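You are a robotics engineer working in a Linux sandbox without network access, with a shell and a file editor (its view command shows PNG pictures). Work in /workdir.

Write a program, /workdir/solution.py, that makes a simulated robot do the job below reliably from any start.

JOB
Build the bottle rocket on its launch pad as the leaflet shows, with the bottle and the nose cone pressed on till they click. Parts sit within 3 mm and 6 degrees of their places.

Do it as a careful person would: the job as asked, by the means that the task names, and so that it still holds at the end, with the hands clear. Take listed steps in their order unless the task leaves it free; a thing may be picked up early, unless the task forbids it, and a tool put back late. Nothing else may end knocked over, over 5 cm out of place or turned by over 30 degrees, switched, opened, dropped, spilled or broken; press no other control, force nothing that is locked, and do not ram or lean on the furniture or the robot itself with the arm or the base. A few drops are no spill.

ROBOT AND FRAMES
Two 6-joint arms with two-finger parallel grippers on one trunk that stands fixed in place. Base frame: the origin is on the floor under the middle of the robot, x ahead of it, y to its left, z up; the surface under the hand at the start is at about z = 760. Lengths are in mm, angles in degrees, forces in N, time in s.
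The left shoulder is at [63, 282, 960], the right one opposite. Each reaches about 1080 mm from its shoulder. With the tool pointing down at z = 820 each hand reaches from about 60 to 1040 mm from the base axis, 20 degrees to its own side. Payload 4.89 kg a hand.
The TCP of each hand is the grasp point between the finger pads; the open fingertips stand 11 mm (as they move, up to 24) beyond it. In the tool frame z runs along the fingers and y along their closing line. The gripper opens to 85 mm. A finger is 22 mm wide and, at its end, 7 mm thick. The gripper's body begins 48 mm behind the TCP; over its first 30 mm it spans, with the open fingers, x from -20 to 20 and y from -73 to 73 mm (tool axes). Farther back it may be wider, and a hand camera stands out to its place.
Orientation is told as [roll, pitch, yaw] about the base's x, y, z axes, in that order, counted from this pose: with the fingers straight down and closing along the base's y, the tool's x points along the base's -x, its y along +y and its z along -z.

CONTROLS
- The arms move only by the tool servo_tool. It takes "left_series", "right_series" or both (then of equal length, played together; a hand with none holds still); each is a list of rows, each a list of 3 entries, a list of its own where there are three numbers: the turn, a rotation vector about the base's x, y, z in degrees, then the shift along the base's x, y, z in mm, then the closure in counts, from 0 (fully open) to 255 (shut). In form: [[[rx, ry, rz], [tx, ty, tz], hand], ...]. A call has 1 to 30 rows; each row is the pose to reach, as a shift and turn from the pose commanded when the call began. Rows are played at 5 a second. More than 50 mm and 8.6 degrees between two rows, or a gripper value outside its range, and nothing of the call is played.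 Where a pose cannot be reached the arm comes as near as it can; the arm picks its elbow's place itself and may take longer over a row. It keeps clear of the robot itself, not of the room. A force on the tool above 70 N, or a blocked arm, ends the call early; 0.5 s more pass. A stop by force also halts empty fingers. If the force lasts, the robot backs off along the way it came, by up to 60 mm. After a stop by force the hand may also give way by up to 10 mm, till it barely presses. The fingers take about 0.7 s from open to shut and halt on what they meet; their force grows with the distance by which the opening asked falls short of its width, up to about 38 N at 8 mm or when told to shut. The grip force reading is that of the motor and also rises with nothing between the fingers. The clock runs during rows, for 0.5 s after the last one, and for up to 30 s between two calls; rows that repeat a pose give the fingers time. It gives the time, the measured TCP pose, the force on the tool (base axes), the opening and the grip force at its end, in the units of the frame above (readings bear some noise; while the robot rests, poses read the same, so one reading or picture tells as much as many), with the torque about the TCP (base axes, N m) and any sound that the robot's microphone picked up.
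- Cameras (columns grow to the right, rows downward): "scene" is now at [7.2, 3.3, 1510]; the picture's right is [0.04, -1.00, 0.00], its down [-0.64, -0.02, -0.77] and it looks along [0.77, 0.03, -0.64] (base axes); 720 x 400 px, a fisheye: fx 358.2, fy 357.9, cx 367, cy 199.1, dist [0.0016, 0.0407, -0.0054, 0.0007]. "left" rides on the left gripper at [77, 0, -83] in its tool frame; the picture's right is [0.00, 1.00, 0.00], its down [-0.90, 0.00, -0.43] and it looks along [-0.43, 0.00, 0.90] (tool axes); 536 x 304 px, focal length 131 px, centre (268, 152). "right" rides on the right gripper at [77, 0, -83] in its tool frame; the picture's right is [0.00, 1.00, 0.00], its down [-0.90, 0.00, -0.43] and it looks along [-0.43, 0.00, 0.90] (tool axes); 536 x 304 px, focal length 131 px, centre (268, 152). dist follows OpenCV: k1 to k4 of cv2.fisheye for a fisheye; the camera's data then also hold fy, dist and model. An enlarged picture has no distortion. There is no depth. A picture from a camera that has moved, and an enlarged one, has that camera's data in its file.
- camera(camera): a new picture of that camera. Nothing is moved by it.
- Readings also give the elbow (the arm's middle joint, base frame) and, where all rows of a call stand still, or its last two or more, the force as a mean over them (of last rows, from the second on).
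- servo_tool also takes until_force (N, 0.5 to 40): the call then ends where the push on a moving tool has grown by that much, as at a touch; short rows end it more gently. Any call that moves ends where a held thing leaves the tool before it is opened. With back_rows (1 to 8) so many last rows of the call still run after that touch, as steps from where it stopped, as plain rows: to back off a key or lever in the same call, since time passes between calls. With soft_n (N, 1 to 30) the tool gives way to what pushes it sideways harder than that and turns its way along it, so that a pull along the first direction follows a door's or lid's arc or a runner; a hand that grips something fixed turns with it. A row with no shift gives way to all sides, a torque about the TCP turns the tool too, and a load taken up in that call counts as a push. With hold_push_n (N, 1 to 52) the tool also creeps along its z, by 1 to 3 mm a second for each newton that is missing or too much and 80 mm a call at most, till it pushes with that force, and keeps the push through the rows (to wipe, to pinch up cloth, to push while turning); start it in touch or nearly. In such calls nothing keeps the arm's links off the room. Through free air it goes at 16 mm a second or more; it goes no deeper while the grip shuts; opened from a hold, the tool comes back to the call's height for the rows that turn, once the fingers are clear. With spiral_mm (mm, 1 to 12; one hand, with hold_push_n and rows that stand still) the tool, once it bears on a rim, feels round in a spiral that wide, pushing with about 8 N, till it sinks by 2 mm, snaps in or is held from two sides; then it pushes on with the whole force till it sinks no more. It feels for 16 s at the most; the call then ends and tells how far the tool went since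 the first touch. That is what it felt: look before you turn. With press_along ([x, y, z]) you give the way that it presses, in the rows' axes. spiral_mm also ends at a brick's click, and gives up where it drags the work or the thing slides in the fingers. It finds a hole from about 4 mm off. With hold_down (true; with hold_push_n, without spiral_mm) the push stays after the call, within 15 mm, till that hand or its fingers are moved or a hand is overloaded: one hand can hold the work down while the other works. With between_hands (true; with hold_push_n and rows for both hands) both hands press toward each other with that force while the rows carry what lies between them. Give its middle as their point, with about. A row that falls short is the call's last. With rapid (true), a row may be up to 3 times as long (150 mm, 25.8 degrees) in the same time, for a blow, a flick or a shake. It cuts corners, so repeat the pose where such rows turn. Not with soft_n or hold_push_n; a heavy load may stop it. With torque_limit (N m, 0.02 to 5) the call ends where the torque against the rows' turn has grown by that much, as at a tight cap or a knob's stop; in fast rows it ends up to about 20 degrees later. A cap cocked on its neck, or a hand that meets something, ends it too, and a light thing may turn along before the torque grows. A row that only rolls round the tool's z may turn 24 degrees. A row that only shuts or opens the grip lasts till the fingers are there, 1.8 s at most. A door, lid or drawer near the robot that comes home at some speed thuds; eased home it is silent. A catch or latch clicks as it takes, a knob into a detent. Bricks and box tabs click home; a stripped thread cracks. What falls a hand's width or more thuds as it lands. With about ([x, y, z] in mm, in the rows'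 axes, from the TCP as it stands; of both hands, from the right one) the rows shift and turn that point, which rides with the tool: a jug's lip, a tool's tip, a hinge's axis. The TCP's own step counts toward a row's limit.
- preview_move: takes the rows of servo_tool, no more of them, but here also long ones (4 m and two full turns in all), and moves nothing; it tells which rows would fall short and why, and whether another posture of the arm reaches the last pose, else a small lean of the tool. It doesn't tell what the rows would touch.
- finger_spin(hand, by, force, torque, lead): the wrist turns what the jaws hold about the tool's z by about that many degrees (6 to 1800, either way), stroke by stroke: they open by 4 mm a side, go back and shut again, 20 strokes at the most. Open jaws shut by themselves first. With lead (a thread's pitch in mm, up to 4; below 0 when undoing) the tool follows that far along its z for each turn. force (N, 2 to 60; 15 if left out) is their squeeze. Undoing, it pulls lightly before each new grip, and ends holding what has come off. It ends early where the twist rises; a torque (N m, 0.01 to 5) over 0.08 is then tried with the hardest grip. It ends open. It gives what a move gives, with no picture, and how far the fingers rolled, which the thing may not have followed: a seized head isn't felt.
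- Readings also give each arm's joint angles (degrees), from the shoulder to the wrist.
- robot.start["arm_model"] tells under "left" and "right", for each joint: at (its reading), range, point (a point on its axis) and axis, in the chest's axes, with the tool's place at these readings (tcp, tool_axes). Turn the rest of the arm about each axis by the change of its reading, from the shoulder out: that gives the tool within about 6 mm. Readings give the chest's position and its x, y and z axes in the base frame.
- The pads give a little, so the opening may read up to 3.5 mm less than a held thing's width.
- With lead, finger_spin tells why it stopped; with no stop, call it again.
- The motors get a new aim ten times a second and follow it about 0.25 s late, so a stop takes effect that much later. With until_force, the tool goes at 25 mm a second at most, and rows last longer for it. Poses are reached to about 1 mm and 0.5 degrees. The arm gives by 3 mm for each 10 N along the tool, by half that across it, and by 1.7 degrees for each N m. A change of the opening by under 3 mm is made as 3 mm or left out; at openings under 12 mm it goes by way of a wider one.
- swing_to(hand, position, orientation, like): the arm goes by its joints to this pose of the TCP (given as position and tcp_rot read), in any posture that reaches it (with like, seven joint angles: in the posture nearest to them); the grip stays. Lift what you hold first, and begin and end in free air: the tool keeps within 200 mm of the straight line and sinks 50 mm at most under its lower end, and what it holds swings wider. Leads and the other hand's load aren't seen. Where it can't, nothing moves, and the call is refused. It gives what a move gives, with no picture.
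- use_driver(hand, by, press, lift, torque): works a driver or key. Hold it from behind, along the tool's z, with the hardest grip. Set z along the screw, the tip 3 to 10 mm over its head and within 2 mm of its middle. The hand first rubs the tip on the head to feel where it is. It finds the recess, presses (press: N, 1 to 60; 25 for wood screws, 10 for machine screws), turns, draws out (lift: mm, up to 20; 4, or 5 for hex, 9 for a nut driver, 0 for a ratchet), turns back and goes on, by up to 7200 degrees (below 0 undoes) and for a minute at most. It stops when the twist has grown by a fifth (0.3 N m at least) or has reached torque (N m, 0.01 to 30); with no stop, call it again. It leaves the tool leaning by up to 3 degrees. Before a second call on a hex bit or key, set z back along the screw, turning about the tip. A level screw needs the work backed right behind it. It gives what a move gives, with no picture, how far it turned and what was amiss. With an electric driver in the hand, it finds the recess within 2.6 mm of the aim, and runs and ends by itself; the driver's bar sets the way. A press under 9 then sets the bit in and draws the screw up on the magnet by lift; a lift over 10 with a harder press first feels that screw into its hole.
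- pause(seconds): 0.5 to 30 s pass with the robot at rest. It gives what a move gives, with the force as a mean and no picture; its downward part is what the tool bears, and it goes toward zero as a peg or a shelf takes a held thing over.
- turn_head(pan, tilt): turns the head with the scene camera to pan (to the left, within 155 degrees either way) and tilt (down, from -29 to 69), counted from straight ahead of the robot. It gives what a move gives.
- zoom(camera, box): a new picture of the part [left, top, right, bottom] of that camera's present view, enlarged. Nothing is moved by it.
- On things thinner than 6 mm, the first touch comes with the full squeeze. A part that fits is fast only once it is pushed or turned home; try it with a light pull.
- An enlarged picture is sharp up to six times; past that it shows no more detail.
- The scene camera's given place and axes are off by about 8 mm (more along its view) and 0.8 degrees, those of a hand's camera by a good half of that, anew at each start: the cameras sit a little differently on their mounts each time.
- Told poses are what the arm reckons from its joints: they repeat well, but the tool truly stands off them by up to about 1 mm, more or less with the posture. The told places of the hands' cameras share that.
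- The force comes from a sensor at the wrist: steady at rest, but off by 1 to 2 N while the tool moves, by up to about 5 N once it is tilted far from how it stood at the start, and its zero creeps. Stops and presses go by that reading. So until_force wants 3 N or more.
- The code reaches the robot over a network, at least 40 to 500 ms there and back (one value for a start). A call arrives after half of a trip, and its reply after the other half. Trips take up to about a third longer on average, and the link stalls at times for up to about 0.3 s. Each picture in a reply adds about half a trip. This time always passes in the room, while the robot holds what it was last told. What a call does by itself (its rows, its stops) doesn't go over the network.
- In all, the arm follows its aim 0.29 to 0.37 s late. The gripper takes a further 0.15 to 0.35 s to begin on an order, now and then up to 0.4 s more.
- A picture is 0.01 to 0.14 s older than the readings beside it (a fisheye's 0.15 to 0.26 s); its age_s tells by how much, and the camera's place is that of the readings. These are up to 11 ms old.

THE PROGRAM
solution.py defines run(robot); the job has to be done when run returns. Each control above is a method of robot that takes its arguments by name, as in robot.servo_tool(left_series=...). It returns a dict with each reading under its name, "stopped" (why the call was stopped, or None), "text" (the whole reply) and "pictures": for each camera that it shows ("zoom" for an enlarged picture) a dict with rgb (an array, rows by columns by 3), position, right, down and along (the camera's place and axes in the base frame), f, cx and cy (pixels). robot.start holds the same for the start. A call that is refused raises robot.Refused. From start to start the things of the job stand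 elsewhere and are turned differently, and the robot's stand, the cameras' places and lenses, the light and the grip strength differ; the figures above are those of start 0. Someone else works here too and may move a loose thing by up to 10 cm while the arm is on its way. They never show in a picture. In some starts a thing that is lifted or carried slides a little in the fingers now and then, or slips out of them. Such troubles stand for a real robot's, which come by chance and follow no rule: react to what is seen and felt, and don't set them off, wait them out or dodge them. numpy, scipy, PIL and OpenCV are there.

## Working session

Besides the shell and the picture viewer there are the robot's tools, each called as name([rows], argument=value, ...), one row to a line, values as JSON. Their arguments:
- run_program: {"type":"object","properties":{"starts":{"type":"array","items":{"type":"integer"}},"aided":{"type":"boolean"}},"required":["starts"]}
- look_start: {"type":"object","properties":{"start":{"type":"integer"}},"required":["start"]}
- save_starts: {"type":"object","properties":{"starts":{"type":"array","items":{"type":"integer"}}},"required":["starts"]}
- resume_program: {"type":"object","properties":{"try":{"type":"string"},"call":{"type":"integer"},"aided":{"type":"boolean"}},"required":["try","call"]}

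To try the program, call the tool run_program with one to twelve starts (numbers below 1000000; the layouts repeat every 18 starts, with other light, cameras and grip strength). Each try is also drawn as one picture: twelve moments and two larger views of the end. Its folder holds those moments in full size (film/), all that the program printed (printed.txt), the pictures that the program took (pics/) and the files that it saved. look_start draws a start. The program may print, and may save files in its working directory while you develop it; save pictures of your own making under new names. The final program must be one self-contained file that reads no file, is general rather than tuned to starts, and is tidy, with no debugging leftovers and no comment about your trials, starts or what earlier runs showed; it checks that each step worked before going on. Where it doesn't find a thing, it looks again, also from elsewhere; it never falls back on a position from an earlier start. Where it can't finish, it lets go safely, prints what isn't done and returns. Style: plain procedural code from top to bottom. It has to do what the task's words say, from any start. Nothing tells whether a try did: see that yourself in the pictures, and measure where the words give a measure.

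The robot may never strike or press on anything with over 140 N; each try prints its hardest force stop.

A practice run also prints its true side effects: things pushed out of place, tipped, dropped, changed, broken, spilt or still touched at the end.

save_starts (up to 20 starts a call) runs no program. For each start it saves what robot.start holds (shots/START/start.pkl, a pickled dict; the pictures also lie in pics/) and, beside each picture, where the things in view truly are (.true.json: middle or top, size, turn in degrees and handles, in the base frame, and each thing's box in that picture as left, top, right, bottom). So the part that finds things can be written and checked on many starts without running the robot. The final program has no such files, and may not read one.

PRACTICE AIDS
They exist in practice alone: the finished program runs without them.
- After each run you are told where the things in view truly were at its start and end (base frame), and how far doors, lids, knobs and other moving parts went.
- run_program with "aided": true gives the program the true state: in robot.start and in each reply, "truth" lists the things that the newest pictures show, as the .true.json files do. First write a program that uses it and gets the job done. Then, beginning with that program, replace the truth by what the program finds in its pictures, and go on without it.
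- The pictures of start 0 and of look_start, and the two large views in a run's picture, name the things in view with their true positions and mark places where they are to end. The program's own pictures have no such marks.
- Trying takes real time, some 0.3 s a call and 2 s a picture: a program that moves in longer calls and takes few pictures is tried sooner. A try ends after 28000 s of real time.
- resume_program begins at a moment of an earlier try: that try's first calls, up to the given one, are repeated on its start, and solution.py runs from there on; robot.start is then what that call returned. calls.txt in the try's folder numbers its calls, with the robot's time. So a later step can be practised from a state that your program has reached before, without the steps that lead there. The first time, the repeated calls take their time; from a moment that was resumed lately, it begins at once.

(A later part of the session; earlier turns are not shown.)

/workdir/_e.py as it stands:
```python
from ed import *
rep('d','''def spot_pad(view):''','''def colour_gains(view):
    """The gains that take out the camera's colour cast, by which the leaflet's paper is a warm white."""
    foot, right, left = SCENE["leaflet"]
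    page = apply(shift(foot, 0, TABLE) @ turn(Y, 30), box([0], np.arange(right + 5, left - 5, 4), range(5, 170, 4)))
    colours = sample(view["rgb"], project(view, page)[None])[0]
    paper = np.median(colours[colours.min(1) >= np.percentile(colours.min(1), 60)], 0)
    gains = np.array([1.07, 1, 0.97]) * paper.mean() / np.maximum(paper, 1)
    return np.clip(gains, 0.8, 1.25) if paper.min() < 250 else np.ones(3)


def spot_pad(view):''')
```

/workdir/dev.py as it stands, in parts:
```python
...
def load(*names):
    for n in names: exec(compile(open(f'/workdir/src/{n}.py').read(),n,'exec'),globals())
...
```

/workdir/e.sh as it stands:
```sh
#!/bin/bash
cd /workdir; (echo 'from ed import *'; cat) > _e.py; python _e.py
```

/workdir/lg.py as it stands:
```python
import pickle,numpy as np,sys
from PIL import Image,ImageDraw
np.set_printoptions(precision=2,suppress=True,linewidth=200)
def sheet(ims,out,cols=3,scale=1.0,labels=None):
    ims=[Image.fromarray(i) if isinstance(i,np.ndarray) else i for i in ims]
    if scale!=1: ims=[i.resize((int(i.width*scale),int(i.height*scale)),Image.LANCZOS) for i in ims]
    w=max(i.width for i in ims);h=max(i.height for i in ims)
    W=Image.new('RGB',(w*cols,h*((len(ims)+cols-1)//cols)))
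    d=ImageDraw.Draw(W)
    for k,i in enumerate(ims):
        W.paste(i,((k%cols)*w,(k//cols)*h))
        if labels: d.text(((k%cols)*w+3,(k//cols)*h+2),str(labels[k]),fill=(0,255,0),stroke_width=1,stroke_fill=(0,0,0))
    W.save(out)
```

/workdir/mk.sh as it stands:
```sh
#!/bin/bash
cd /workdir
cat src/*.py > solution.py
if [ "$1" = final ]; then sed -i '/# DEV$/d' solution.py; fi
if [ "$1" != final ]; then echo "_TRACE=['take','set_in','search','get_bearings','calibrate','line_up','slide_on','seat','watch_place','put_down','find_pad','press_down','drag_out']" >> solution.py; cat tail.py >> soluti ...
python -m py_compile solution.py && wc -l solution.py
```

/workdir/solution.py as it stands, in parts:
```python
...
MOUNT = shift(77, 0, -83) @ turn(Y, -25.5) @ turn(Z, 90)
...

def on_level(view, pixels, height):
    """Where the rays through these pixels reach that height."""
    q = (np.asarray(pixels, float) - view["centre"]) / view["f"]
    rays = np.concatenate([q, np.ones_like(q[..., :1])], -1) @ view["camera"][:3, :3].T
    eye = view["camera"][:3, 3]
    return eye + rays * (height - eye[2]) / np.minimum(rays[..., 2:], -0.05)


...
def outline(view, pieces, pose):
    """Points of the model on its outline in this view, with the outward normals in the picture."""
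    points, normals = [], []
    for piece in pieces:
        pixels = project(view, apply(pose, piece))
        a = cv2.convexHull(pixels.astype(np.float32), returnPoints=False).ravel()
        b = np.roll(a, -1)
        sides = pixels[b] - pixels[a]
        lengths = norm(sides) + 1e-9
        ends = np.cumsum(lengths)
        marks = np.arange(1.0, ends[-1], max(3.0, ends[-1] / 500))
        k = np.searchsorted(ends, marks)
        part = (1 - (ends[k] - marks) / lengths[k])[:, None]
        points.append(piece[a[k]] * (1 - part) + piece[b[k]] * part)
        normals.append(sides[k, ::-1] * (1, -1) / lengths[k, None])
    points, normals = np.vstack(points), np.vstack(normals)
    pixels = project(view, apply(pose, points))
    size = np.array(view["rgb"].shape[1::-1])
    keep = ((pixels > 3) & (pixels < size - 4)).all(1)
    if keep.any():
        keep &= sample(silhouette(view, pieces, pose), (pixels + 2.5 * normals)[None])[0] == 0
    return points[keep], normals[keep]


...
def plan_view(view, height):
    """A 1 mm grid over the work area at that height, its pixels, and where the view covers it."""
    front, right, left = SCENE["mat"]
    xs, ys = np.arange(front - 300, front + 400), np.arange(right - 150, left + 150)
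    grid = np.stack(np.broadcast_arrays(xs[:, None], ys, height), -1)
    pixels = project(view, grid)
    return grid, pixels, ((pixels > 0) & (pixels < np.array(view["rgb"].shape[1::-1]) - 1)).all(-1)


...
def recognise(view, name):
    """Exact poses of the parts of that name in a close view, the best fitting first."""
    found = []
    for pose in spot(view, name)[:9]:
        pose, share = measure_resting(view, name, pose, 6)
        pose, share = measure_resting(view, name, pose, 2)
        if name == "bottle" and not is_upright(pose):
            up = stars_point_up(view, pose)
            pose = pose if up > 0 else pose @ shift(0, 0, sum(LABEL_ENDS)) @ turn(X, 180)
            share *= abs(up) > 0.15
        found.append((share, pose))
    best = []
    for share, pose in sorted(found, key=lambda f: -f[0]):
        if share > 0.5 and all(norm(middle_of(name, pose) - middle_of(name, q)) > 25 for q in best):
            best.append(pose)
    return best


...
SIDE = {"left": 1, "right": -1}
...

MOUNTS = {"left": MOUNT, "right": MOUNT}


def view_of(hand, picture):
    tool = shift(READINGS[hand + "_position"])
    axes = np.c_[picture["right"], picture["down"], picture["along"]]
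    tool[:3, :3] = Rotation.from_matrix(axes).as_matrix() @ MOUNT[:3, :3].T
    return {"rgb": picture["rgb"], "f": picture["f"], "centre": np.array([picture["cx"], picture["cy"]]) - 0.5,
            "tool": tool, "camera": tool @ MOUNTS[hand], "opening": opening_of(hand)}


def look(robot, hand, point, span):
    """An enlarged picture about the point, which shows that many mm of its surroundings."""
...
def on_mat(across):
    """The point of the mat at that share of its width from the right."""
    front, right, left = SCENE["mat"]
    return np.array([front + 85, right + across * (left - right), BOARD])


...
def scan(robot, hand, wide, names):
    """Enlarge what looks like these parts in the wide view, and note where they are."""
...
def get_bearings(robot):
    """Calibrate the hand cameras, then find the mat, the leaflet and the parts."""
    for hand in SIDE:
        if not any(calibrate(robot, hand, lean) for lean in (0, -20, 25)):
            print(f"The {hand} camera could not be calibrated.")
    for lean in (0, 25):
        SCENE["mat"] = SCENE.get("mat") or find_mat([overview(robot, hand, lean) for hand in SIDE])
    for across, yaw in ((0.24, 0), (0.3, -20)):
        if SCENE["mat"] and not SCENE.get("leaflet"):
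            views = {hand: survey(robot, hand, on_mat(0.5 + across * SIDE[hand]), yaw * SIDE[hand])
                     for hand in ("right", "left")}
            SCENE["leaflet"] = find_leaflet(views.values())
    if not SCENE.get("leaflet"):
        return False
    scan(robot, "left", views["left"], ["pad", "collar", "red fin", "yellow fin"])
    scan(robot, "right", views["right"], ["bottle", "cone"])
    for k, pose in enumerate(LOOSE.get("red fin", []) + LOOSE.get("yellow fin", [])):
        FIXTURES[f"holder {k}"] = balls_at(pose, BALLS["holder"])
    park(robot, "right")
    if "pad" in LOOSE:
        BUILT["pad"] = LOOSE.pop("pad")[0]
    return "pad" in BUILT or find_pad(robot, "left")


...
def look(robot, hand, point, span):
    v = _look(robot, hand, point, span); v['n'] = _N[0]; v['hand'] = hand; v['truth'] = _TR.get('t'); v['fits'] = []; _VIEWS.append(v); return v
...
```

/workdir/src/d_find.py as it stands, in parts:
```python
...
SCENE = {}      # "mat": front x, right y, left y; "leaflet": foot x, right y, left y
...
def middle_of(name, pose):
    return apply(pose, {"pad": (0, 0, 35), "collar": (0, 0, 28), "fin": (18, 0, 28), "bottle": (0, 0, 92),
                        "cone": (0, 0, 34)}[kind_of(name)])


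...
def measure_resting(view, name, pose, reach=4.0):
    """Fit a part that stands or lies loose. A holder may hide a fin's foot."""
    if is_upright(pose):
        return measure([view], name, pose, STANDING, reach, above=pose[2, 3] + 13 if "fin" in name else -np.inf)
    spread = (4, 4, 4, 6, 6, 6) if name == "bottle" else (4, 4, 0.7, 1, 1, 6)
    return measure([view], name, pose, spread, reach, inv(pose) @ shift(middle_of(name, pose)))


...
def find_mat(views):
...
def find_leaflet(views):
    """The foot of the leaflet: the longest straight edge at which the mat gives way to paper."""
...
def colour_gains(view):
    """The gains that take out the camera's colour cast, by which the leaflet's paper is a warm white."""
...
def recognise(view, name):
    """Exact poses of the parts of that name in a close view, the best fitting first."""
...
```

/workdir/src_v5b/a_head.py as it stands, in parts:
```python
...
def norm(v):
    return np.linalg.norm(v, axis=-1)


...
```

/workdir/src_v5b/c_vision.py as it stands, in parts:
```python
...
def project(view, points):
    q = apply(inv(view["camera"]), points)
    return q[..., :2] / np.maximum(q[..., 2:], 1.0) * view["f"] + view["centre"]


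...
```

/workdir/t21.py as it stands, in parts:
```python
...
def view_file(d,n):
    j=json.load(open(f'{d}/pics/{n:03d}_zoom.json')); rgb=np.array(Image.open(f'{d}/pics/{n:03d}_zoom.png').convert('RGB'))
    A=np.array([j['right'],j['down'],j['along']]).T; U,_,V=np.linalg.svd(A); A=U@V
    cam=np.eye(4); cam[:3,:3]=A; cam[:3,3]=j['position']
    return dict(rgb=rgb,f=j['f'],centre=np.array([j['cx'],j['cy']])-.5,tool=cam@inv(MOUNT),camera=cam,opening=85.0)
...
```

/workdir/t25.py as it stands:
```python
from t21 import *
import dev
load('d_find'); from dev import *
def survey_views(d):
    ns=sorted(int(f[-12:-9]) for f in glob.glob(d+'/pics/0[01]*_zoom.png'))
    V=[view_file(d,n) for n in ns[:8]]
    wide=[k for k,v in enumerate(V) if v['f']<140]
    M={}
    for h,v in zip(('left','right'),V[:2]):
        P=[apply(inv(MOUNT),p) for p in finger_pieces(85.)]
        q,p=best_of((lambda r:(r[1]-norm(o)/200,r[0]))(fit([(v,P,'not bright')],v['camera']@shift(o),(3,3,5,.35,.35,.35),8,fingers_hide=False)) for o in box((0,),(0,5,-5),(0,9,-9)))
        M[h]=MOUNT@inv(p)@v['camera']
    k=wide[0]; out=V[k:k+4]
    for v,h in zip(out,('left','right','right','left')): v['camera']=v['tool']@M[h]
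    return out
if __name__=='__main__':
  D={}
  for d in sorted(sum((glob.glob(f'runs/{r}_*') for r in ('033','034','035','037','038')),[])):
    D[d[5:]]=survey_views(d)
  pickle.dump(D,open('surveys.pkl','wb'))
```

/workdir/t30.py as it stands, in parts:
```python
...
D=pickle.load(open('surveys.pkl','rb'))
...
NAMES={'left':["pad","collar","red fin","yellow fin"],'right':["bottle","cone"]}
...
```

```bash
cd /workdir && cat > t31.py <<'EOF'
import sys; sys.argv=['x','1']
from t30 import *
for k in ['035_start31','037_start42','038_start55','038_start62','037_start46']:
    V=D[k]; d='runs/'+k; ns=sorted(int(f[-12:-9]) for f in glob.glob(d+'/pics/0[01]*_zoom.png')); C=[]
    for n in ns:
        v=view_file(d,n)
        for h,s in(('right',V[2]),('left',V[3])):
            if norm((v['tool']-s['tool'])[:3,3])<1 and v['f']>1.5*s['f']: v['camera']=s['camera']; v['n']=n; C.append((h,v))
    SCENE.clear(); SCENE['mat']=find_mat(V[:2]); SCENE['leaflet']=find_leaflet(V[2:])
    print(k,SCENE)
    for h,c in C:
        for n in NAMES[h]:
            for p in recognise(c,n):
                print('  ',c['n'],n,middle_of(n,p),round(measure_resting(c,n,p,2)[1],2), project(c,middle_of(n,p)))
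EOF
python t31.py
```

```text
035_start31 {'mat': (np.float64(682.2554308686254), np.float64(-345.5020230628521), np.float64(336.10651703223846)), 'leaflet': (np.float64(880.2554308686254), np.float64(-283.5020230628521), np.float64(169.49797693714788))}
   12 pad [759.03 -20.46 795.39] 0.99 [265.   158.74]
   12 red fin [ 732.37 -153.55  797.03] 1.0 [ -7.  111.1]
   13 collar [719.91 204.37 796.95] 0.96 [270.22 153.04]
   13 red fin [799.03 263.93 797.  ] 1.0 [347.61 282.84]
   13 red fin [798.58 184.19 797.  ] 1.0 [226.9  282.89]
   13 yellow fin [798.76 224.11 797.  ] 1.0 [287.36 282.8 ]
   13 yellow fin [798.18 144.06 797.01] 1.0 [166.11 282.67]
   14 red fin [799.24 184.14 797.02] 1.0 [104.73 150.79]
   14 red fin [799.49 263.91 797.02] 0.98 [267.04 150.37]
   14 yellow fin [798.53 143.99 797.03] 1.0 [ 22.99 149.94]
   14 yellow fin [799.04 223.94 797.02] 1.0 [185.8  149.97]
   16 red fin [799.72 263.93 797.01] 1.0 [512.09 157.73]
   16 red fin [799.56 184.06 797.01] 0.96 [350.96 158.32]
   16 yellow fin [799.08 223.9  797.02] 1.0 [431.48 157.  ]
   16 yellow fin [798.52 143.98 797.03] 1.0 [270.05 156.86]
   17 bottle [ 826.18 -188.34  794.02] 0.75 [266.97 153.46]
   18 cone [ 727.9  -165.89  803.15] 1.0 [268.84 151.76]
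037_start42 {'mat': (np.float64(781.1294541645458), np.float64(-282.3219599547061), np.float64(385.9984903339203)), 'leaflet': (np.float64(978.1294541645458), np.float64(-203.32195995470607), np.float64(222.67804004529393))}
   13 pad [867.37  31.76 795.11] 0.99 [263.28 159.56]
   13 red fin [828.5  -92.02 797.02] 0.8 [-4.92 85.3 ]
   13 yellow fin [888.47 182.63 797.  ] 1.0 [533.09 198.18]
   14 collar [810.89 177.64 797.03] 0.97 [269.86 154.83]
   14 red fin [885.72 302.68 797.  ] 1.0 [468.88 282.52]
   14 red fin [887.61 222.57 797.01] 1.0 [346.78 284.36]
   14 yellow fin [886.54 262.63 797.  ] 1.0 [407.69 283.26]
   14 yellow fin [888.42 182.52 797.  ] 1.0 [286.22 285.08]
   15 red fin [888.28 222.85 797.04] 1.0 [269.62 157.3 ]
   15 red fin [886.44 303.06 797.04] 1.0 [432.8  154.94]
   15 yellow fin [886.86 262.83 797.02] 1.0 [350.84 155.14]
   15 yellow fin [888.77 182.7  797.01] 1.0 [188.56 157.61]
   16 bottle [ 812.26 -205.88  794.69] 0.76 [269.51 155.22]
   16 cone [ 828.67 -115.11  803.08] 1.0 [432.24 190.77]
   17 bottle [ 812.26 -205.85  794.76] 0.76 [ 99.33 114.88]
   17 cone [ 828.68 -115.13  803.09] 1.0 [269.09 151.98]
038_start55 {'mat': (np.float64(780.3423329942468), np.float64(-282.31201242608205), np.float64(383.33270172306544)), 'leaflet': (np.float64(971.3423329942468), np.float64(-213.31201242608205), np.float64(211.68798757391795))}
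   12 pad [852.63  46.65 795.19] 0.97 [263.88 160.34]
   12 red fin [824.43 -87.   797.  ] 0.6 [ -9.73 108.55]
   12 yellow fin [898.47 188.08 797.01] 1.0 [517.63 235.28]
   13 collar [817.76 244.99 797.03] 0.97 [269.39 152.46]
   13 red fin [893.94 307.34 797.  ] 1.0 [353.74 277.19]
   13 red fin [896.86 227.89 797.  ] 1.0 [232.69 281.43]
   13 yellow fin [895.43 267.61 797.  ] 0.96 [293.04 279.36]
   13 yellow fin [898.46 187.74 797.01] 1.0 [172.02 283.74]
   14 red fin [894.25 307.59 797.02] 1.0 [267.21 152.15]
   14 red fin [897.38 227.91 797.02] 1.0 [104.93 158.22]
   14 yellow fin [898.38 187.95 797.01] 1.0 [ 24.21 160.18]
   14 yellow fin [895.43 267.66 797.01] 1.0 [185.75 154.48]
   16 bottle [ 846.88 -194.51  795.36] 0.74 [269.3 156.4]
   16 cone [ 829.82 -115.11  803.07] 1.0 [410.76 129.18]
   17 bottle [ 846.89 -194.53  795.33] 0.74 [132.56 179.69]
   17 cone [ 829.81 -115.16  803.05] 1.0 [269.56 153.29]
038_start62 {'mat': (np.float64(632.0481812533258), np.float64(-383.9806724257739), np.float64(284.1117739505779)), 'leaflet': (np.float64(827.0481812533258), np.float64(-307.98067242577395), np.float64(122.01932757422605))}
   13 pad [679.32 -48.54 795.08] 0.89 [270.67 165.08]
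   13 red fin [ 682.58 -202.75  797.03] 1.0 [  0.31 172.93]
   13 yellow fin [716.58 102.16 797.  ] 1.0 [537.54 230.55]
   14 collar [827.86 198.51 788.03] 0.96 [271.8  155.64]
   15 red fin [712.46 142.2  797.02] 1.0 [269.   152.93]
   15 red fin [703.68 221.37 797.02] 1.0 [434.46 134.42]
   15 yellow fin [716.63 102.37 797.01] 1.0 [188.24 161.47]
   15 yellow fin [707.85 181.67 797.01] 1.0 [350.73 143.3 ]
   16 bottle [ 694.24 -305.7   794.64] 0.71 [268.53 155.19]
   16 cone [ 678.89 -218.81  803.03] 1.0 [422.75 130.33]
   17 bottle [ 694.28 -305.71  794.62] 0.72 [119.95 177.21]
   17 cone [ 678.89 -218.81  803.01] 1.0 [269.35 153.05]
037_start46 {'mat': (np.float64(729.53855501322), np.float64(-385.2805347958419), np.float64(286.22083932847954)), 'leaflet': (np.float64(926.53855501322), np.float64(-305.28053479584196), np.float64(121.71946520415804))}
   13 pad [769.89 -41.77 794.97] 0.84 [269.83 162.68]
   13 red fin [ 780.02 -201.3   797.03] 1.0 [ -1.92 182.86]
   13 yellow fin [844.04  95.67 797.01] 1.0 [516.6  284.54]
   14 collar [765.94 155.59 797.  ] 0.96 [271.02 153.26]
   14 red fin [844.28 214.82 797.  ] 1.0 [346.99 281.84]
   14 red fin [844.16 135.53 797.  ] 1.0 [227.66 281.72]
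   14 yellow fin [844.22  95.65 797.01] 1.0 [167.66 281.83]
   14 yellow fin [844.21 175.35 797.  ] 1.0 [287.58 281.77]
   15 red fin [844.5  215.05 797.01] 1.0 [266.95 151.37]
   15 red fin [844.62 135.65 797.01] 1.0 [105.18 151.63]
   15 yellow fin [844.46  95.76 797.03] 1.0 [ 23.98 151.38]
   15 yellow fin [844.31 175.33 797.01] 1.0 [186.06 151.03]
   16 bottle [ 784.01 -304.64  795.73] 0.98 [269.95 154.63]
   16 cone [ 777.91 -218.82  803.2 ] 1.0 [423.35 146.24]
   17 bottle [ 783.96 -304.73  795.72] 0.98 [116.99 160.2 ]
   17 cone [ 777.89 -218.87  803.19] 1.0 [269.1  151.93]
```

```bash
cd /workdir && ./e.sh <<'EOF'
rep('c','''def on_level(view, pixels, height):''','''def in_picture(view, pixels, margin=0):
    return ((pixels > margin) & (pixels < np.array(view["rgb"].shape[1::-1]) - 1 - margin)).all(-1)


def on_level(view, pixels, height):''',
'''    size = np.array(view["rgb"].shape[1::-1])
    keep = ((pixels > 3) & (pixels < size - 4)).all(1)
''','''    keep = in_picture(view, pixels, 3)
''')
rep('d','''    return grid, pixels, ((pixels > 0) & (pixels < np.array(view["rgb"].shape[1::-1]) - 1)).all(-1)
''','''    return grid, pixels, in_picture(view, pixels)
''',
'''        found.append((share, pose))
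    best = []''','''        if in_picture(view, project(view, middle_of(name, pose)), 30):
            found.append((share, pose))
    best = []''')
rep('f','''MOUNTS = {"left": MOUNT, "right": MOUNT}
''','''MOUNTS = {"left": MOUNT, "right": MOUNT}
GAINS = {"left": 1.0, "right": 1.0}
''',
'''    return {"rgb": picture["rgb"], "f": picture["f"], "centre": np.array([picture["cx"], picture["cy"]]) - 0.5,
''','''    return {"rgb": np.clip(picture["rgb"] * GAINS[hand], 0, 255).astype(np.uint8),
            "f": picture["f"], "centre": np.array([picture["cx"], picture["cy"]]) - 0.5,
''',
'''    scan(robot, "left", views["left"], ["pad", "collar", "red fin", "yellow fin"])
    scan(robot, "right", views["right"], ["bottle", "cone"])
''','''    for hand, names in (("left", ["pad", "collar", "red fin", "yellow fin"]), ("right", ["bottle", "cone"])):
        GAINS[hand] = colour_gains(views[hand])
        scan(robot, hand, look(robot, hand, on_mat(0.5 + 0.24 * SIDE[hand]), 500), names)
''')
EOF
./mk.sh final; grep -n -i "DEV\|report\|truth\|_TRACE\|open(" solution.py; awk 'length>120' solution.py; python -m pyflakes solution.py 2>&1 | head
```

```text
1612 solution.py
python3.13: No module named pyflakes
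```

run_program(starts=[57,60,66,67])

```text
start 57: the program ran to its end; ended at 449 s after 261 calls; force stops 0; side effects: none; picture: runs/040_start57/film.png
truly, at the start (base frame, mm): launch pad middle [819.0, -22.0, 802.0], turned -83.0 degrees; fin collar middle [772.0, 214.0, 791.0], turned -106.0 degrees; rocket fin middle [852.0, 215.0, 800.0], turned 0.0 degrees; rocket fin middle [852.0, 175.0, 800.0], turned 0.0 degrees; rocket fin middle [852.0, 135.0, 800.0], turned 0.0 degrees; rocket fin middle [852.0, 95.0, 800.0], turned 0.0 degrees; rocket bottle middle [866.0, -199.0, 794.0], turned 144.0 degrees; nose cone middle [776.0, -223.0, 805.0], turned -91.0 degrees; rocket second parts board middle [807.0, -261.0, 772.0], turned -91.0 degrees; short bottle sleeve middle [775.0, 355.0, 804.0], turned -90.0 degrees; glue gun switch middle [815.0, -466.0, 846.0], turned to -12.0 degrees (shut -12.0, open 12.0); hot glue stick middle [815.0, -536.0, 865.0], turned 0.0 degrees; tall bottle sleeve middle [775.0, 485.0, 817.0], turned -90.0 degrees; hot glue gun middle [815.0, -496.0, 815.0], turned 90.0 degrees; rocket first parts board middle [810.0, 155.0, 770.0], turned -90.0 degrees
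truly, at the end (base frame, mm): launch pad middle [819.0, -22.0, 802.0], turned -85.0 degrees; fin collar middle [819.0, -22.0, 812.0], turned -90.0 degrees; rocket fin middle [819.0, 26.0, 824.0], turned 90.0 degrees; rocket fin middle [771.0, -22.0, 824.0], turned 180.0 degrees; rocket fin middle [819.0, -70.0, 824.0], turned -90.0 degrees; rocket fin middle [867.0, -22.0, 824.0], turned 0.0 degrees; rocket bottle middle [819.0, -22.0, 892.0], turned -133.0 degrees; nose cone middle [819.0, -22.0, 979.0], turned -75.0 degrees; short bottle sleeve middle [775.0, 355.0, 804.0], turned -90.0 degrees; tall bottle sleeve middle [775.0, 485.0, 817.0], turned -90.0 degrees; glue gun switch middle [815.0, -466.0, 846.0], turned to -12.0 degrees (shut -12.0, open 12.0); rocket second parts board middle [807.0, -261.0, 772.0], turned -91.0 degrees; hot glue stick middle [815.0, -536.0, 865.0], turned 0.0 degrees; hot glue gun middle [815.0, -496.0, 815.0], turned 90.0 degrees; rocket first parts board middle [810.0, 155.0, 770.0], turned -90.0 degrees; plain bank tube middle [905.0, 360.0, 810.0], turned -90.0 degrees
truly, parts that move: glue gun switch turns from -12 (shut) to 12 (open) degrees: -12 at the start, -12 to -12 on the way, -12 at the end; glue gun trigger slides from 0 (shut) to 10 (open) mm: -0 at the start, -0 to -0 on the way, -0 at the end
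The rocket is built.

start 60: the program ran to its end; ended at 424 s after 240 calls; force stops 0; side effects: none; picture: runs/040_start60/film.png
truly, at the start (base frame, mm): launch pad middle [867.0, 30.0, 802.0], turned -84.0 degrees; fin collar middle [811.0, 176.0, 791.0], turned 139.0 degrees; rocket fin middle [891.0, 301.0, 800.0], turned 1.0 degrees; rocket fin middle [892.0, 262.0, 800.0], turned 1.0 degrees; rocket fin middle [894.0, 182.0, 800.0], turned 1.0 degrees; rocket bottle middle [830.0, -212.0, 794.0], turned 81.0 degrees; nose cone middle [828.0, -117.0, 805.0], turned -90.0 degrees; short bottle sleeve middle [825.0, 455.0, 804.0], turned -90.0 degrees; tall bottle sleeve middle [825.0, 585.0, 817.0], turned -90.0 degrees; plain bank tube middle [955.0, 460.0, 810.0], turned -90.0 degrees; rocket first parts board middle [851.0, 240.0, 770.0], turned -89.0 degrees; slotted card lid middle [955.0, 590.0, 767.0], turned -90.0 degrees; cardboard disc middle [825.0, 715.0, 761.0], turned -90.0 degrees
truly, at the end (base frame, mm): launch pad middle [867.0, 30.0, 802.0], turned -84.0 degrees; fin collar middle [867.0, 30.0, 812.0], turned -178.0 degrees; rocket fin middle [866.0, 78.0, 824.0], turned 92.0 degrees; rocket fin middle [819.0, 29.0, 824.0], turned -178.0 degrees; rocket fin middle [869.0, -17.0, 824.0], turned -88.0 degrees; rocket fin middle [915.0, 32.0, 824.0], turned 2.0 degrees; rocket bottle middle [867.0, 30.0, 892.0], turned -132.0 degrees; nose cone middle [867.0, 30.0, 979.0], turned -88.0 degrees; short bottle sleeve middle [825.0, 455.0, 804.0], turned -90.0 degrees; hot glue gun middle [865.0, -396.0, 815.0], turned 90.0 degrees; rocket first parts board middle [851.0, 240.0, 770.0], turned -89.0 degrees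; tall bottle sleeve middle [825.0, 585.0, 817.0], turned -90.0 degrees; rocket second parts board middle [860.0, -155.0, 772.0], turned -90.0 degrees
truly, parts that move: glue gun trigger slides from 0 (shut) to 10 (open) mm: -0 at the start, -0 to -0 on the way, -0 at the end; glue gun switch turns from -12 (shut) to 12 (open) degrees: -12 at the start, -12 to -12 on the way, -12 at the end
The rocket is built.

start 66: the program ran to its end; ended at 995 s after 549 calls; force stops 0; side effects: none; picture: runs/040_start66/film.png
truly, at the start (base frame, mm): launch pad middle [849.0, -51.0, 802.0], turned -74.0 degrees; fin collar middle [818.0, 140.0, 791.0], turned -87.0 degrees; rocket fin middle [899.0, 205.0, 800.0], turned 3.0 degrees; rocket fin middle [901.0, 165.0, 800.0], turned 3.0 degrees; rocket fin middle [904.0, 125.0, 800.0], turned 3.0 degrees; rocket fin middle [906.0, 85.0, 800.0], turned 3.0 degrees; rocket bottle middle [920.0, -263.0, 795.0], turned 10.0 degrees; nose cone middle [830.0, -238.0, 805.0], turned -94.0 degrees; glue gun switch middle [865.0, -466.0, 846.0], turned to -12.0 degrees (shut -12.0, open 12.0); rocket second parts board middle [860.0, -278.0, 772.0], turned -94.0 degrees; hot glue stick middle [865.0, -536.0, 865.0], turned 0.0 degrees; hot glue gun middle [865.0, -496.0, 815.0], turned 90.0 degrees
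truly, at the end (base frame, mm): launch pad middle [852.0, -49.0, 802.0], turned -74.0 degrees; fin collar middle [852.0, -49.0, 812.0], turned -91.0 degrees; rocket fin middle [853.0, -1.0, 824.0], turned 89.0 degrees; rocket fin middle [804.0, -48.0, 824.0], turned 179.0 degrees; rocket fin middle [852.0, -97.0, 824.0], turned -91.0 degrees; rocket fin middle [900.0, -50.0, 824.0], turned -1.0 degrees; rocket bottle middle [852.0, -49.0, 892.0], turned 173.0 degrees; nose cone middle [852.0, -49.0, 979.0], turned -81.0 degrees; short bottle sleeve middle [825.0, 355.0, 804.0], turned -90.0 degrees; tall bottle sleeve middle [825.0, 485.0, 817.0], turned -90.0 degrees; glue gun switch middle [865.0, -466.0, 846.0], turned to -12.0 degrees (shut -12.0, open 12.0); rocket second parts board middle [860.0, -278.0, 772.0], turned -94.0 degrees; hot glue stick middle [865.0, -536.0, 865.0], turned 0.0 degrees; hot glue gun middle [865.0, -496.0, 815.0], turned 90.0 degrees
truly, parts that move: glue gun switch turns from -12 (shut) to 12 (open) degrees: -12 at the start, -12 to -12 on the way, -12 at the end; glue gun trigger slides from 0 (shut) to 10 (open) mm: -0 at the start, -0 to -0 on the way, -0 at the end
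The red fin has slipped out of the fingers.
The rocket is built.

start 67: the program ran to its end; ended at 458 s after 265 calls; force stops 0; side effects: none; picture: runs/040_start67/film.png
truly, at the start (base frame, mm): launch pad middle [757.0, -19.0, 802.0], turned -101.0 degrees; fin collar middle [717.0, 205.0, 791.0], turned -90.0 degrees; rocket fin middle [802.0, 265.0, 800.0], turned 0.0 degrees; rocket fin middle [802.0, 225.0, 800.0], turned 0.0 degrees; rocket fin middle [802.0, 185.0, 800.0], turned 0.0 degrees; rocket fin middle [802.0, 145.0, 800.0], turned 0.0 degrees; rocket bottle middle [835.0, -206.0, 794.0], turned 32.0 degrees; nose cone middle [728.0, -167.0, 805.0], turned -90.0 degrees; short bottle sleeve middle [725.0, 405.0, 804.0], turned -90.0 degrees; glue gun switch middle [765.0, -416.0, 846.0], turned to -12.0 degrees (shut -12.0, open 12.0); rocket first parts board middle [760.0, 205.0, 770.0], turned -90.0 degrees; hot glue stick middle [765.0, -486.0, 865.0], turned 0.0 degrees; rocket second parts board middle [760.0, -205.0, 772.0], turned -90.0 degrees; hot glue gun middle [765.0, -446.0, 815.0], turned 90.0 degrees; plain bank tube middle [855.0, 410.0, 810.0], turned -90.0 degrees; tall bottle sleeve middle [725.0, 535.0, 817.0], turned -90.0 degrees
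truly, at the end (base frame, mm): launch pad middle [756.0, -19.0, 802.0], turned -103.0 degrees; fin collar middle [756.0, -19.0, 812.0], turned -90.0 degrees; rocket fin middle [756.0, 29.0, 824.0], turned 90.0 degrees; rocket fin middle [708.0, -19.0, 824.0], turned 180.0 degrees; rocket fin middle [755.0, -67.0, 824.0], turned -90.0 degrees; rocket fin middle [803.0, -19.0, 824.0], turned 0.0 degrees; rocket bottle middle [756.0, -19.0, 892.0], turned -134.0 degrees; nose cone middle [756.0, -19.0, 979.0], turned -58.0 degrees; short bottle sleeve middle [725.0, 405.0, 804.0], turned -90.0 degrees; glue gun switch middle [765.0, -416.0, 846.0], turned to -12.0 degrees (shut -12.0, open 12.0); hot glue gun middle [765.0, -446.0, 815.0], turned 90.0 degrees; tall bottle sleeve middle [725.0, 535.0, 817.0], turned -90.0 degrees; rocket second parts board middle [760.0, -205.0, 772.0], turned -90.0 degrees; rocket first parts board middle [760.0, 204.0, 770.0], turned -90.0 degrees; plain bank tube middle [855.0, 410.0, 810.0], turned -90.0 degrees; hot glue stick middle [877.0, -445.0, 813.0], turned 61.0 degrees
truly, parts that move: glue gun switch turns from -12 (shut) to 12 (open) degrees: -12 at the start, -12 to -12 on the way, -12 at the end; glue gun trigger slides from 0 (shut) to 10 (open) mm: -0 at the start, -0 to -0 on the way, -0 at the end
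The rocket is built.
```

View /workdir/runs/040_start67/film.png

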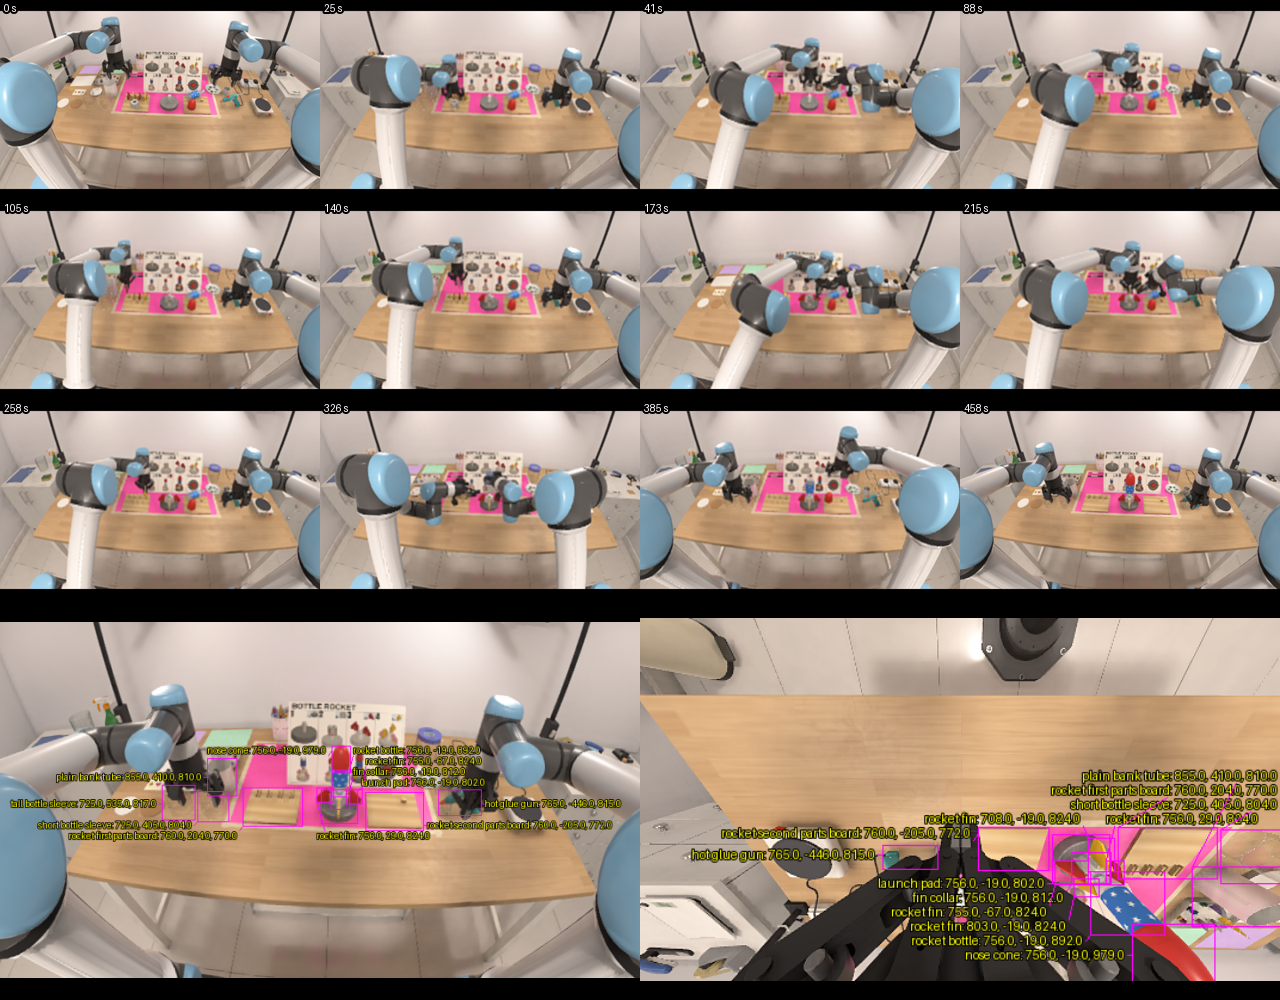

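View /workdir/runs/040_start66/film.png

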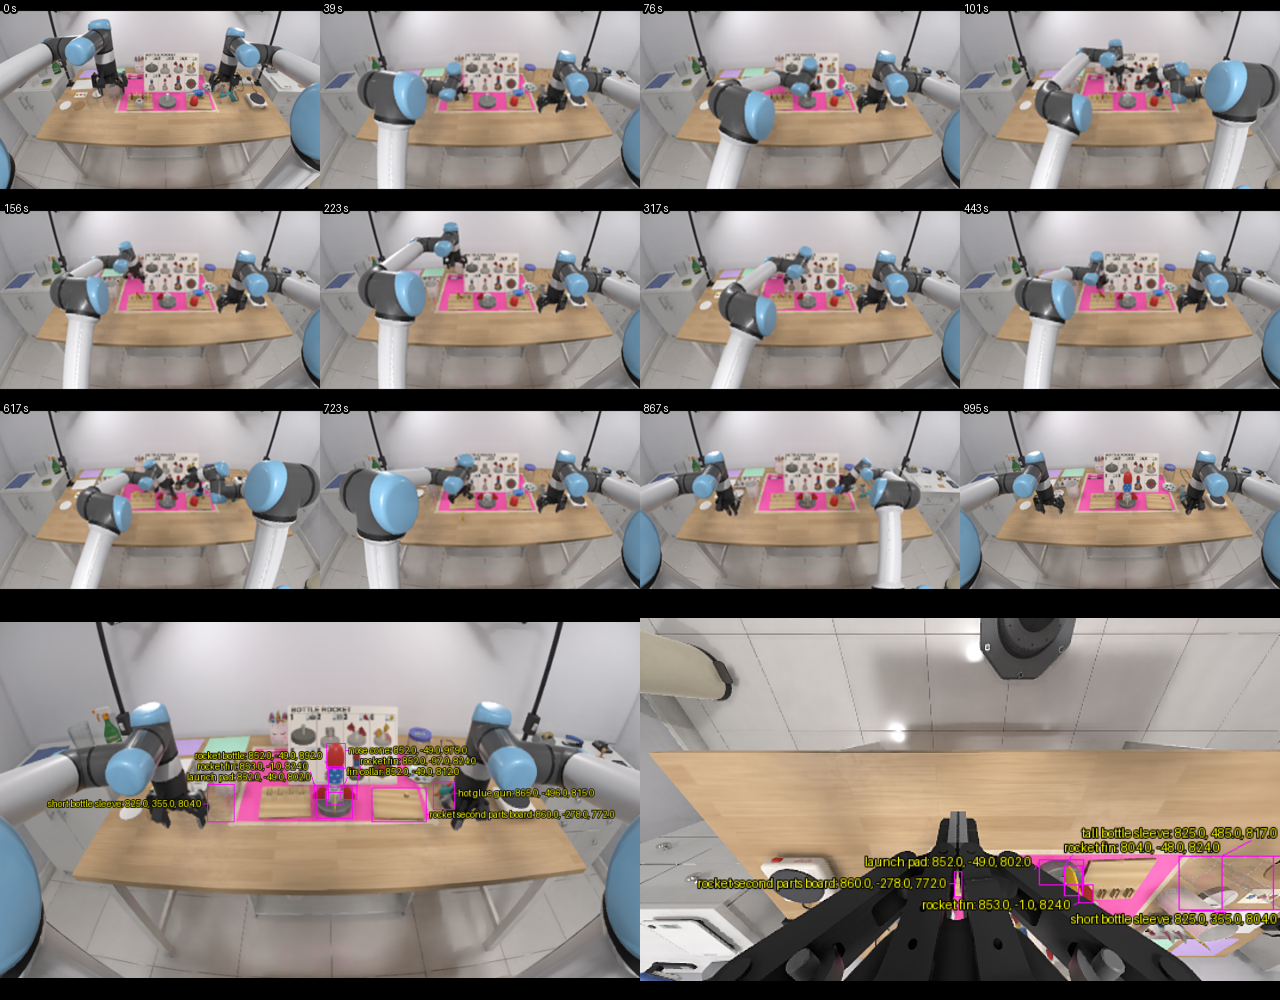

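```bash
cd /workdir && ls shots | head -30; python - <<'EOF'
import json,glob
seen=set()
for f in glob.glob('shots/13/**/*.true.json',recursive=True)+glob.glob('shots/*/pics/*.true.json'):
    j=json.load(open(f)); L=j if isinstance(j,list) else j.get('things',j)
    for t in L:
        if 'stick' in str(t.get('name','')):
            seen.add((f.split('/')[1],tuple(round(x) for x in t.get('middle',t.get('top')))))
for s in sorted(seen): print(s)
EOF
cut -c1-150 runs/040_start66/calls.txt | sed -n '60,420p' | awk 'NR%4==0' | head -100
```

```text
0
1
10
11
12
13
14
15
16
17
2
3
4
5
6
7
8
9
63 100.8 s zoom
67 104.5 s servo_tool
71 112.4 s servo_tool
75 120.4 s servo_tool
79 126.6 s servo_tool
83 134.2 s servo_tool
87 140.9 s servo_tool
91 148.5 s pause
95 153.0 s zoom
99 156.3 s zoom
103 164.8 s zoom
107 174.6 s servo_tool
111 181.2 s servo_tool
115 188.4 s servo_tool
119 191.6 s servo_tool
123 200.1 s servo_tool
127 207.8 s servo_tool
131 213.5 s servo_tool
135 220.6 s servo_tool
139 223.5 s zoom
143 230.1 s zoom
147 238.5 s zoom
151 247.0 s zoom
155 253.5 s servo_tool
159 258.7 s zoom
163 265.6 s servo_tool
167 274.2 s servo_tool
171 282.8 s servo_tool
175 290.9 s servo_tool
179 294.3 s zoom
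183 301.5 s zoom
187 304.7 s zoom
191 313.3 s zoom
195 322.2 s zoom
199 332.1 s servo_tool
203 338.6 s servo_tool
207 345.9 s servo_tool
211 349.2 s servo_tool
215 357.6 s servo_tool
219 365.4 s servo_tool
223 371.3 s servo_tool
227 378.6 s servo_tool
231 381.5 s zoom
235 388.1 s zoom
239 396.6 s zoom
243 405.1 s zoom
247 410.6 s servo_tool
251 416.0 s zoom
255 422.7 s servo_tool
259 431.3 s servo_tool
263 443.4 s servo_tool
267 460.5 s servo_tool
271 463.4 s zoom
275 470.0 s zoom
279 478.6 s zoom
283 497.6 s servo_tool
287 504.9 s zoom
291 508.3 s servo_tool
295 516.8 s servo_tool
299 524.4 s servo_tool
303 533.0 s servo_tool
307 539.7 s servo_tool
311 547.2 s zoom
315 558.1 s servo_tool
319 564.9 s zoom
323 571.5 s servo_tool
327 579.8 s servo_tool
331 584.3 s zoom
335 591.7 s servo_tool
339 599.8 s zoom
343 603.3 s zoom
347 613.4 s servo_tool
351 621.6 s servo_tool
355 628.1 s servo_tool
359 635.1 s servo_tool
363 641.8 s servo_tool
367 649.7 s zoom
371 660.4 s servo_tool
375 666.6 s zoom
379 673.1 s zoom
383 681.4 s zoom
387 687.1 s servo_tool
391 697.9 s servo_tool
395 706.5 s servo_tool
399 715.6 s zoom
403 718.9 s zoom
407 728.7 s servo_tool
411 735.4 s servo_tool
415 740.9 s servo_tool
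419 752.4 s servo_toolTraceback (most recent call last):
  File "<stdin>", line 7, in <module>
TypeError: 'NoneType' object is not iterable
```

```bash
cd /workdir && python - <<'EOF'
import json,glob
seen={}
for f in glob.glob('shots/*/pics/*.true.json'):
    j=json.load(open(f)); L=j if isinstance(j,list) else j.get('things',j)
    for t in L:
        s=json.dumps(t)
        if 'stick' in s: seen.setdefault(f.split('/')[1],set()).add(s[:130])
for k in sorted(seen,key=int)[:18]:
    for s in seen[k]: print(k,s)
EOF
grep -l "877" runs/*/*.txt runs/*/*.json 2>/dev/null | head; ls runs/040_start66 runs/040_start66/pics | head -20; cat v.py
```

```text
1 {"name": "hot glue stick", "centre": [865.0, -436.0, 865.0], "size": [7.0, 7.0, 100.0], "yaw": 0.0, "tilt": 60, "foot_top_z": [836
5 {"name": "hot glue stick", "centre": [765.0, -386.0, 865.0], "size": [7.0, 7.0, 100.0], "yaw": 0.0, "tilt": 60, "foot_top_z": [836
6 {"name": "hot glue stick", "centre": [995.0, -426.0, 813.0], "size": [7.0, 7.0, 100.0], "yaw": 180.0, "tilt": 16, "foot_top_z": [7
6 {"name": "hot glue stick", "centre": [865.0, -436.0, 865.0], "size": [7.0, 7.0, 100.0], "yaw": 0.0, "tilt": 60, "foot_top_z": [836
6 {"name": "hot glue stick", "centre": [977.0, -395.0, 813.0], "size": [7.0, 7.0, 100.0], "yaw": 61.0, "tilt": 15, "foot_top_z": [76
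7 {"name": "hot glue stick", "centre": [815.0, -386.0, 865.0], "size": [7.0, 7.0, 100.0], "yaw": 0.0, "tilt": 60, "foot_top_z": [836
8 {"name": "hot glue stick", "centre": [827.0, -495.0, 813.0], "size": [7.0, 7.0, 100.0], "yaw": 61.0, "tilt": 15, "foot_top_z": [76
8 {"name": "hot glue stick", "centre": [715.0, -536.0, 865.0], "size": [7.0, 7.0, 100.0], "yaw": 0.0, "tilt": 60, "foot_top_z": [836
9 {"name": "hot glue stick", "centre": [815.0, -436.0, 865.0], "size": [7.0, 7.0, 100.0], "yaw": 0.0, "tilt": 60, "foot_top_z": [836
10 {"name": "hot glue stick", "centre": [927.0, -495.0, 813.0], "size": [7.0, 7.0, 100.0], "yaw": 61.0, "tilt": 15, "foot_top_z": [76
10 {"name": "hot glue stick", "centre": [815.0, -536.0, 865.0], "size": [7.0, 7.0, 100.0], "yaw": 0.0, "tilt": 60, "foot_top_z": [836
10 {"name": "hot glue stick", "centre": [963.0, -495.0, 813.0], "size": [7.0, 7.0, 100.0], "yaw": -60.0, "tilt": 15, "foot_top_z": [7
11 {"name": "hot glue stick", "centre": [765.0, -386.0, 865.0], "size": [7.0, 7.0, 100.0], "yaw": 0.0, "tilt": 60, "foot_top_z": [836
12 {"name": "hot glue stick", "centre": [865.0, -536.0, 865.0], "size": [7.0, 7.0, 100.0], "yaw": 0.0, "tilt": 60, "foot_top_z": [836
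13 {"name": "hot glue stick", "centre": [765.0, -486.0, 865.0], "size": [7.0, 7.0, 100.0], "yaw": 0.0, "tilt": 60, "foot_top_z": [836
16 {"name": "hot glue stick", "centre": [765.0, -386.0, 865.0], "size": [7.0, 7.0, 100.0], "yaw": 0.0, "tilt": 60, "foot_top_z": [836
17 {"name": "hot glue stick", "centre": [865.0, -436.0, 865.0], "size": [7.0, 7.0, 100.0], "yaw": 0.0, "tilt": 60, "foot_top_z": [836
runs/004_start15/printed.txt
runs/007_start4/printed.txt
runs/008_start0/printed.txt
runs/008_start4/printed.txt
runs/010_start4/printed.txt
runs/011_start0/printed.txt
runs/011_start4/printed.txt
runs/012_start0/printed.txt
runs/012_start4/printed.txt
runs/015_start1/printed.txt
runs/040_start66:
calls.txt
film
film.png
pics
printed.txt
solution.py

runs/040_start66/pics:
000_left.json
000_left.png
000_right.json
000_right.png
000_scene.json
000_scene.png
002_zoom.json
002_zoom.png
004_zoom.json
004_zoom.png
005_zoom.json
# v.py run n n n ... : draw views with fits
from dev import *
import dev
load('d_find'); from dev import *
d=glob.glob(f'runs/{sys.argv[1]}*')[0] if '_' not in sys.argv[1] else 'runs/'+sys.argv[1]
L=pickle.load(open(d+'/log.pkl','rb')); ns=[int(a) for a in sys.argv[2:] if a.isdigit()]; raw='raw' in sys.argv
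ims=[];labs=[]; k=1.5 if len(ns)<=4 else 1
for v in L['views']:
    if v['n'] in ns:
        im=cv2.resize(v['rgb'],None,fx=k,fy=k,interpolation=cv2.INTER_CUBIC)
        if not raw:
            for name,p0,p,s in v['fits']: draw(v,layers_of(name,v,p),p,k,im)
        ims.append(im); labs.append(f"{v['n']} "+' '.join(f'{f[0]} {f[3]:.2f}' for f in v['fits']))
sheet(ims,'o.png',cols=min(len(ims),2 if len(ns)<=4 else 3),labels=labs)
```

```bash
cd /workdir && python - <<'EOF'
import glob,cv2,numpy as np
from lg import sheet
from PIL import Image
fs=sorted(glob.glob('runs/040_start66/pics/*_zoom.png'))
print(len(fs))
T={int(l.split()[0]):l.split()[1] for l in open('runs/040_start66/calls.txt') if l.split()[0].isdigit()}
zs=[(int(l.split()[0]),l.split()[1]) for l in open('runs/040_start66/calls.txt') if l.split()[0].isdigit() and l.split()[-1]=='zoom']
print(len(zs))
sel=[(f,z) for f,z in zip(fs,zs) if 135<float(z[1])<560]
print(len(sel))
for j,part in enumerate((sel[:36],sel[36:72])):
    ims=[cv2.resize(np.array(Image.open(f).convert('RGB')),None,fx=.5,fy=.5,interpolation=cv2.INTER_AREA) for f,z in part]
    sheet(ims,f'o{j+1}.png',cols=6,labels=[f'{z[0]} {z[1]}' for f,z in part])
EOF
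```

```text
223
223
94
```

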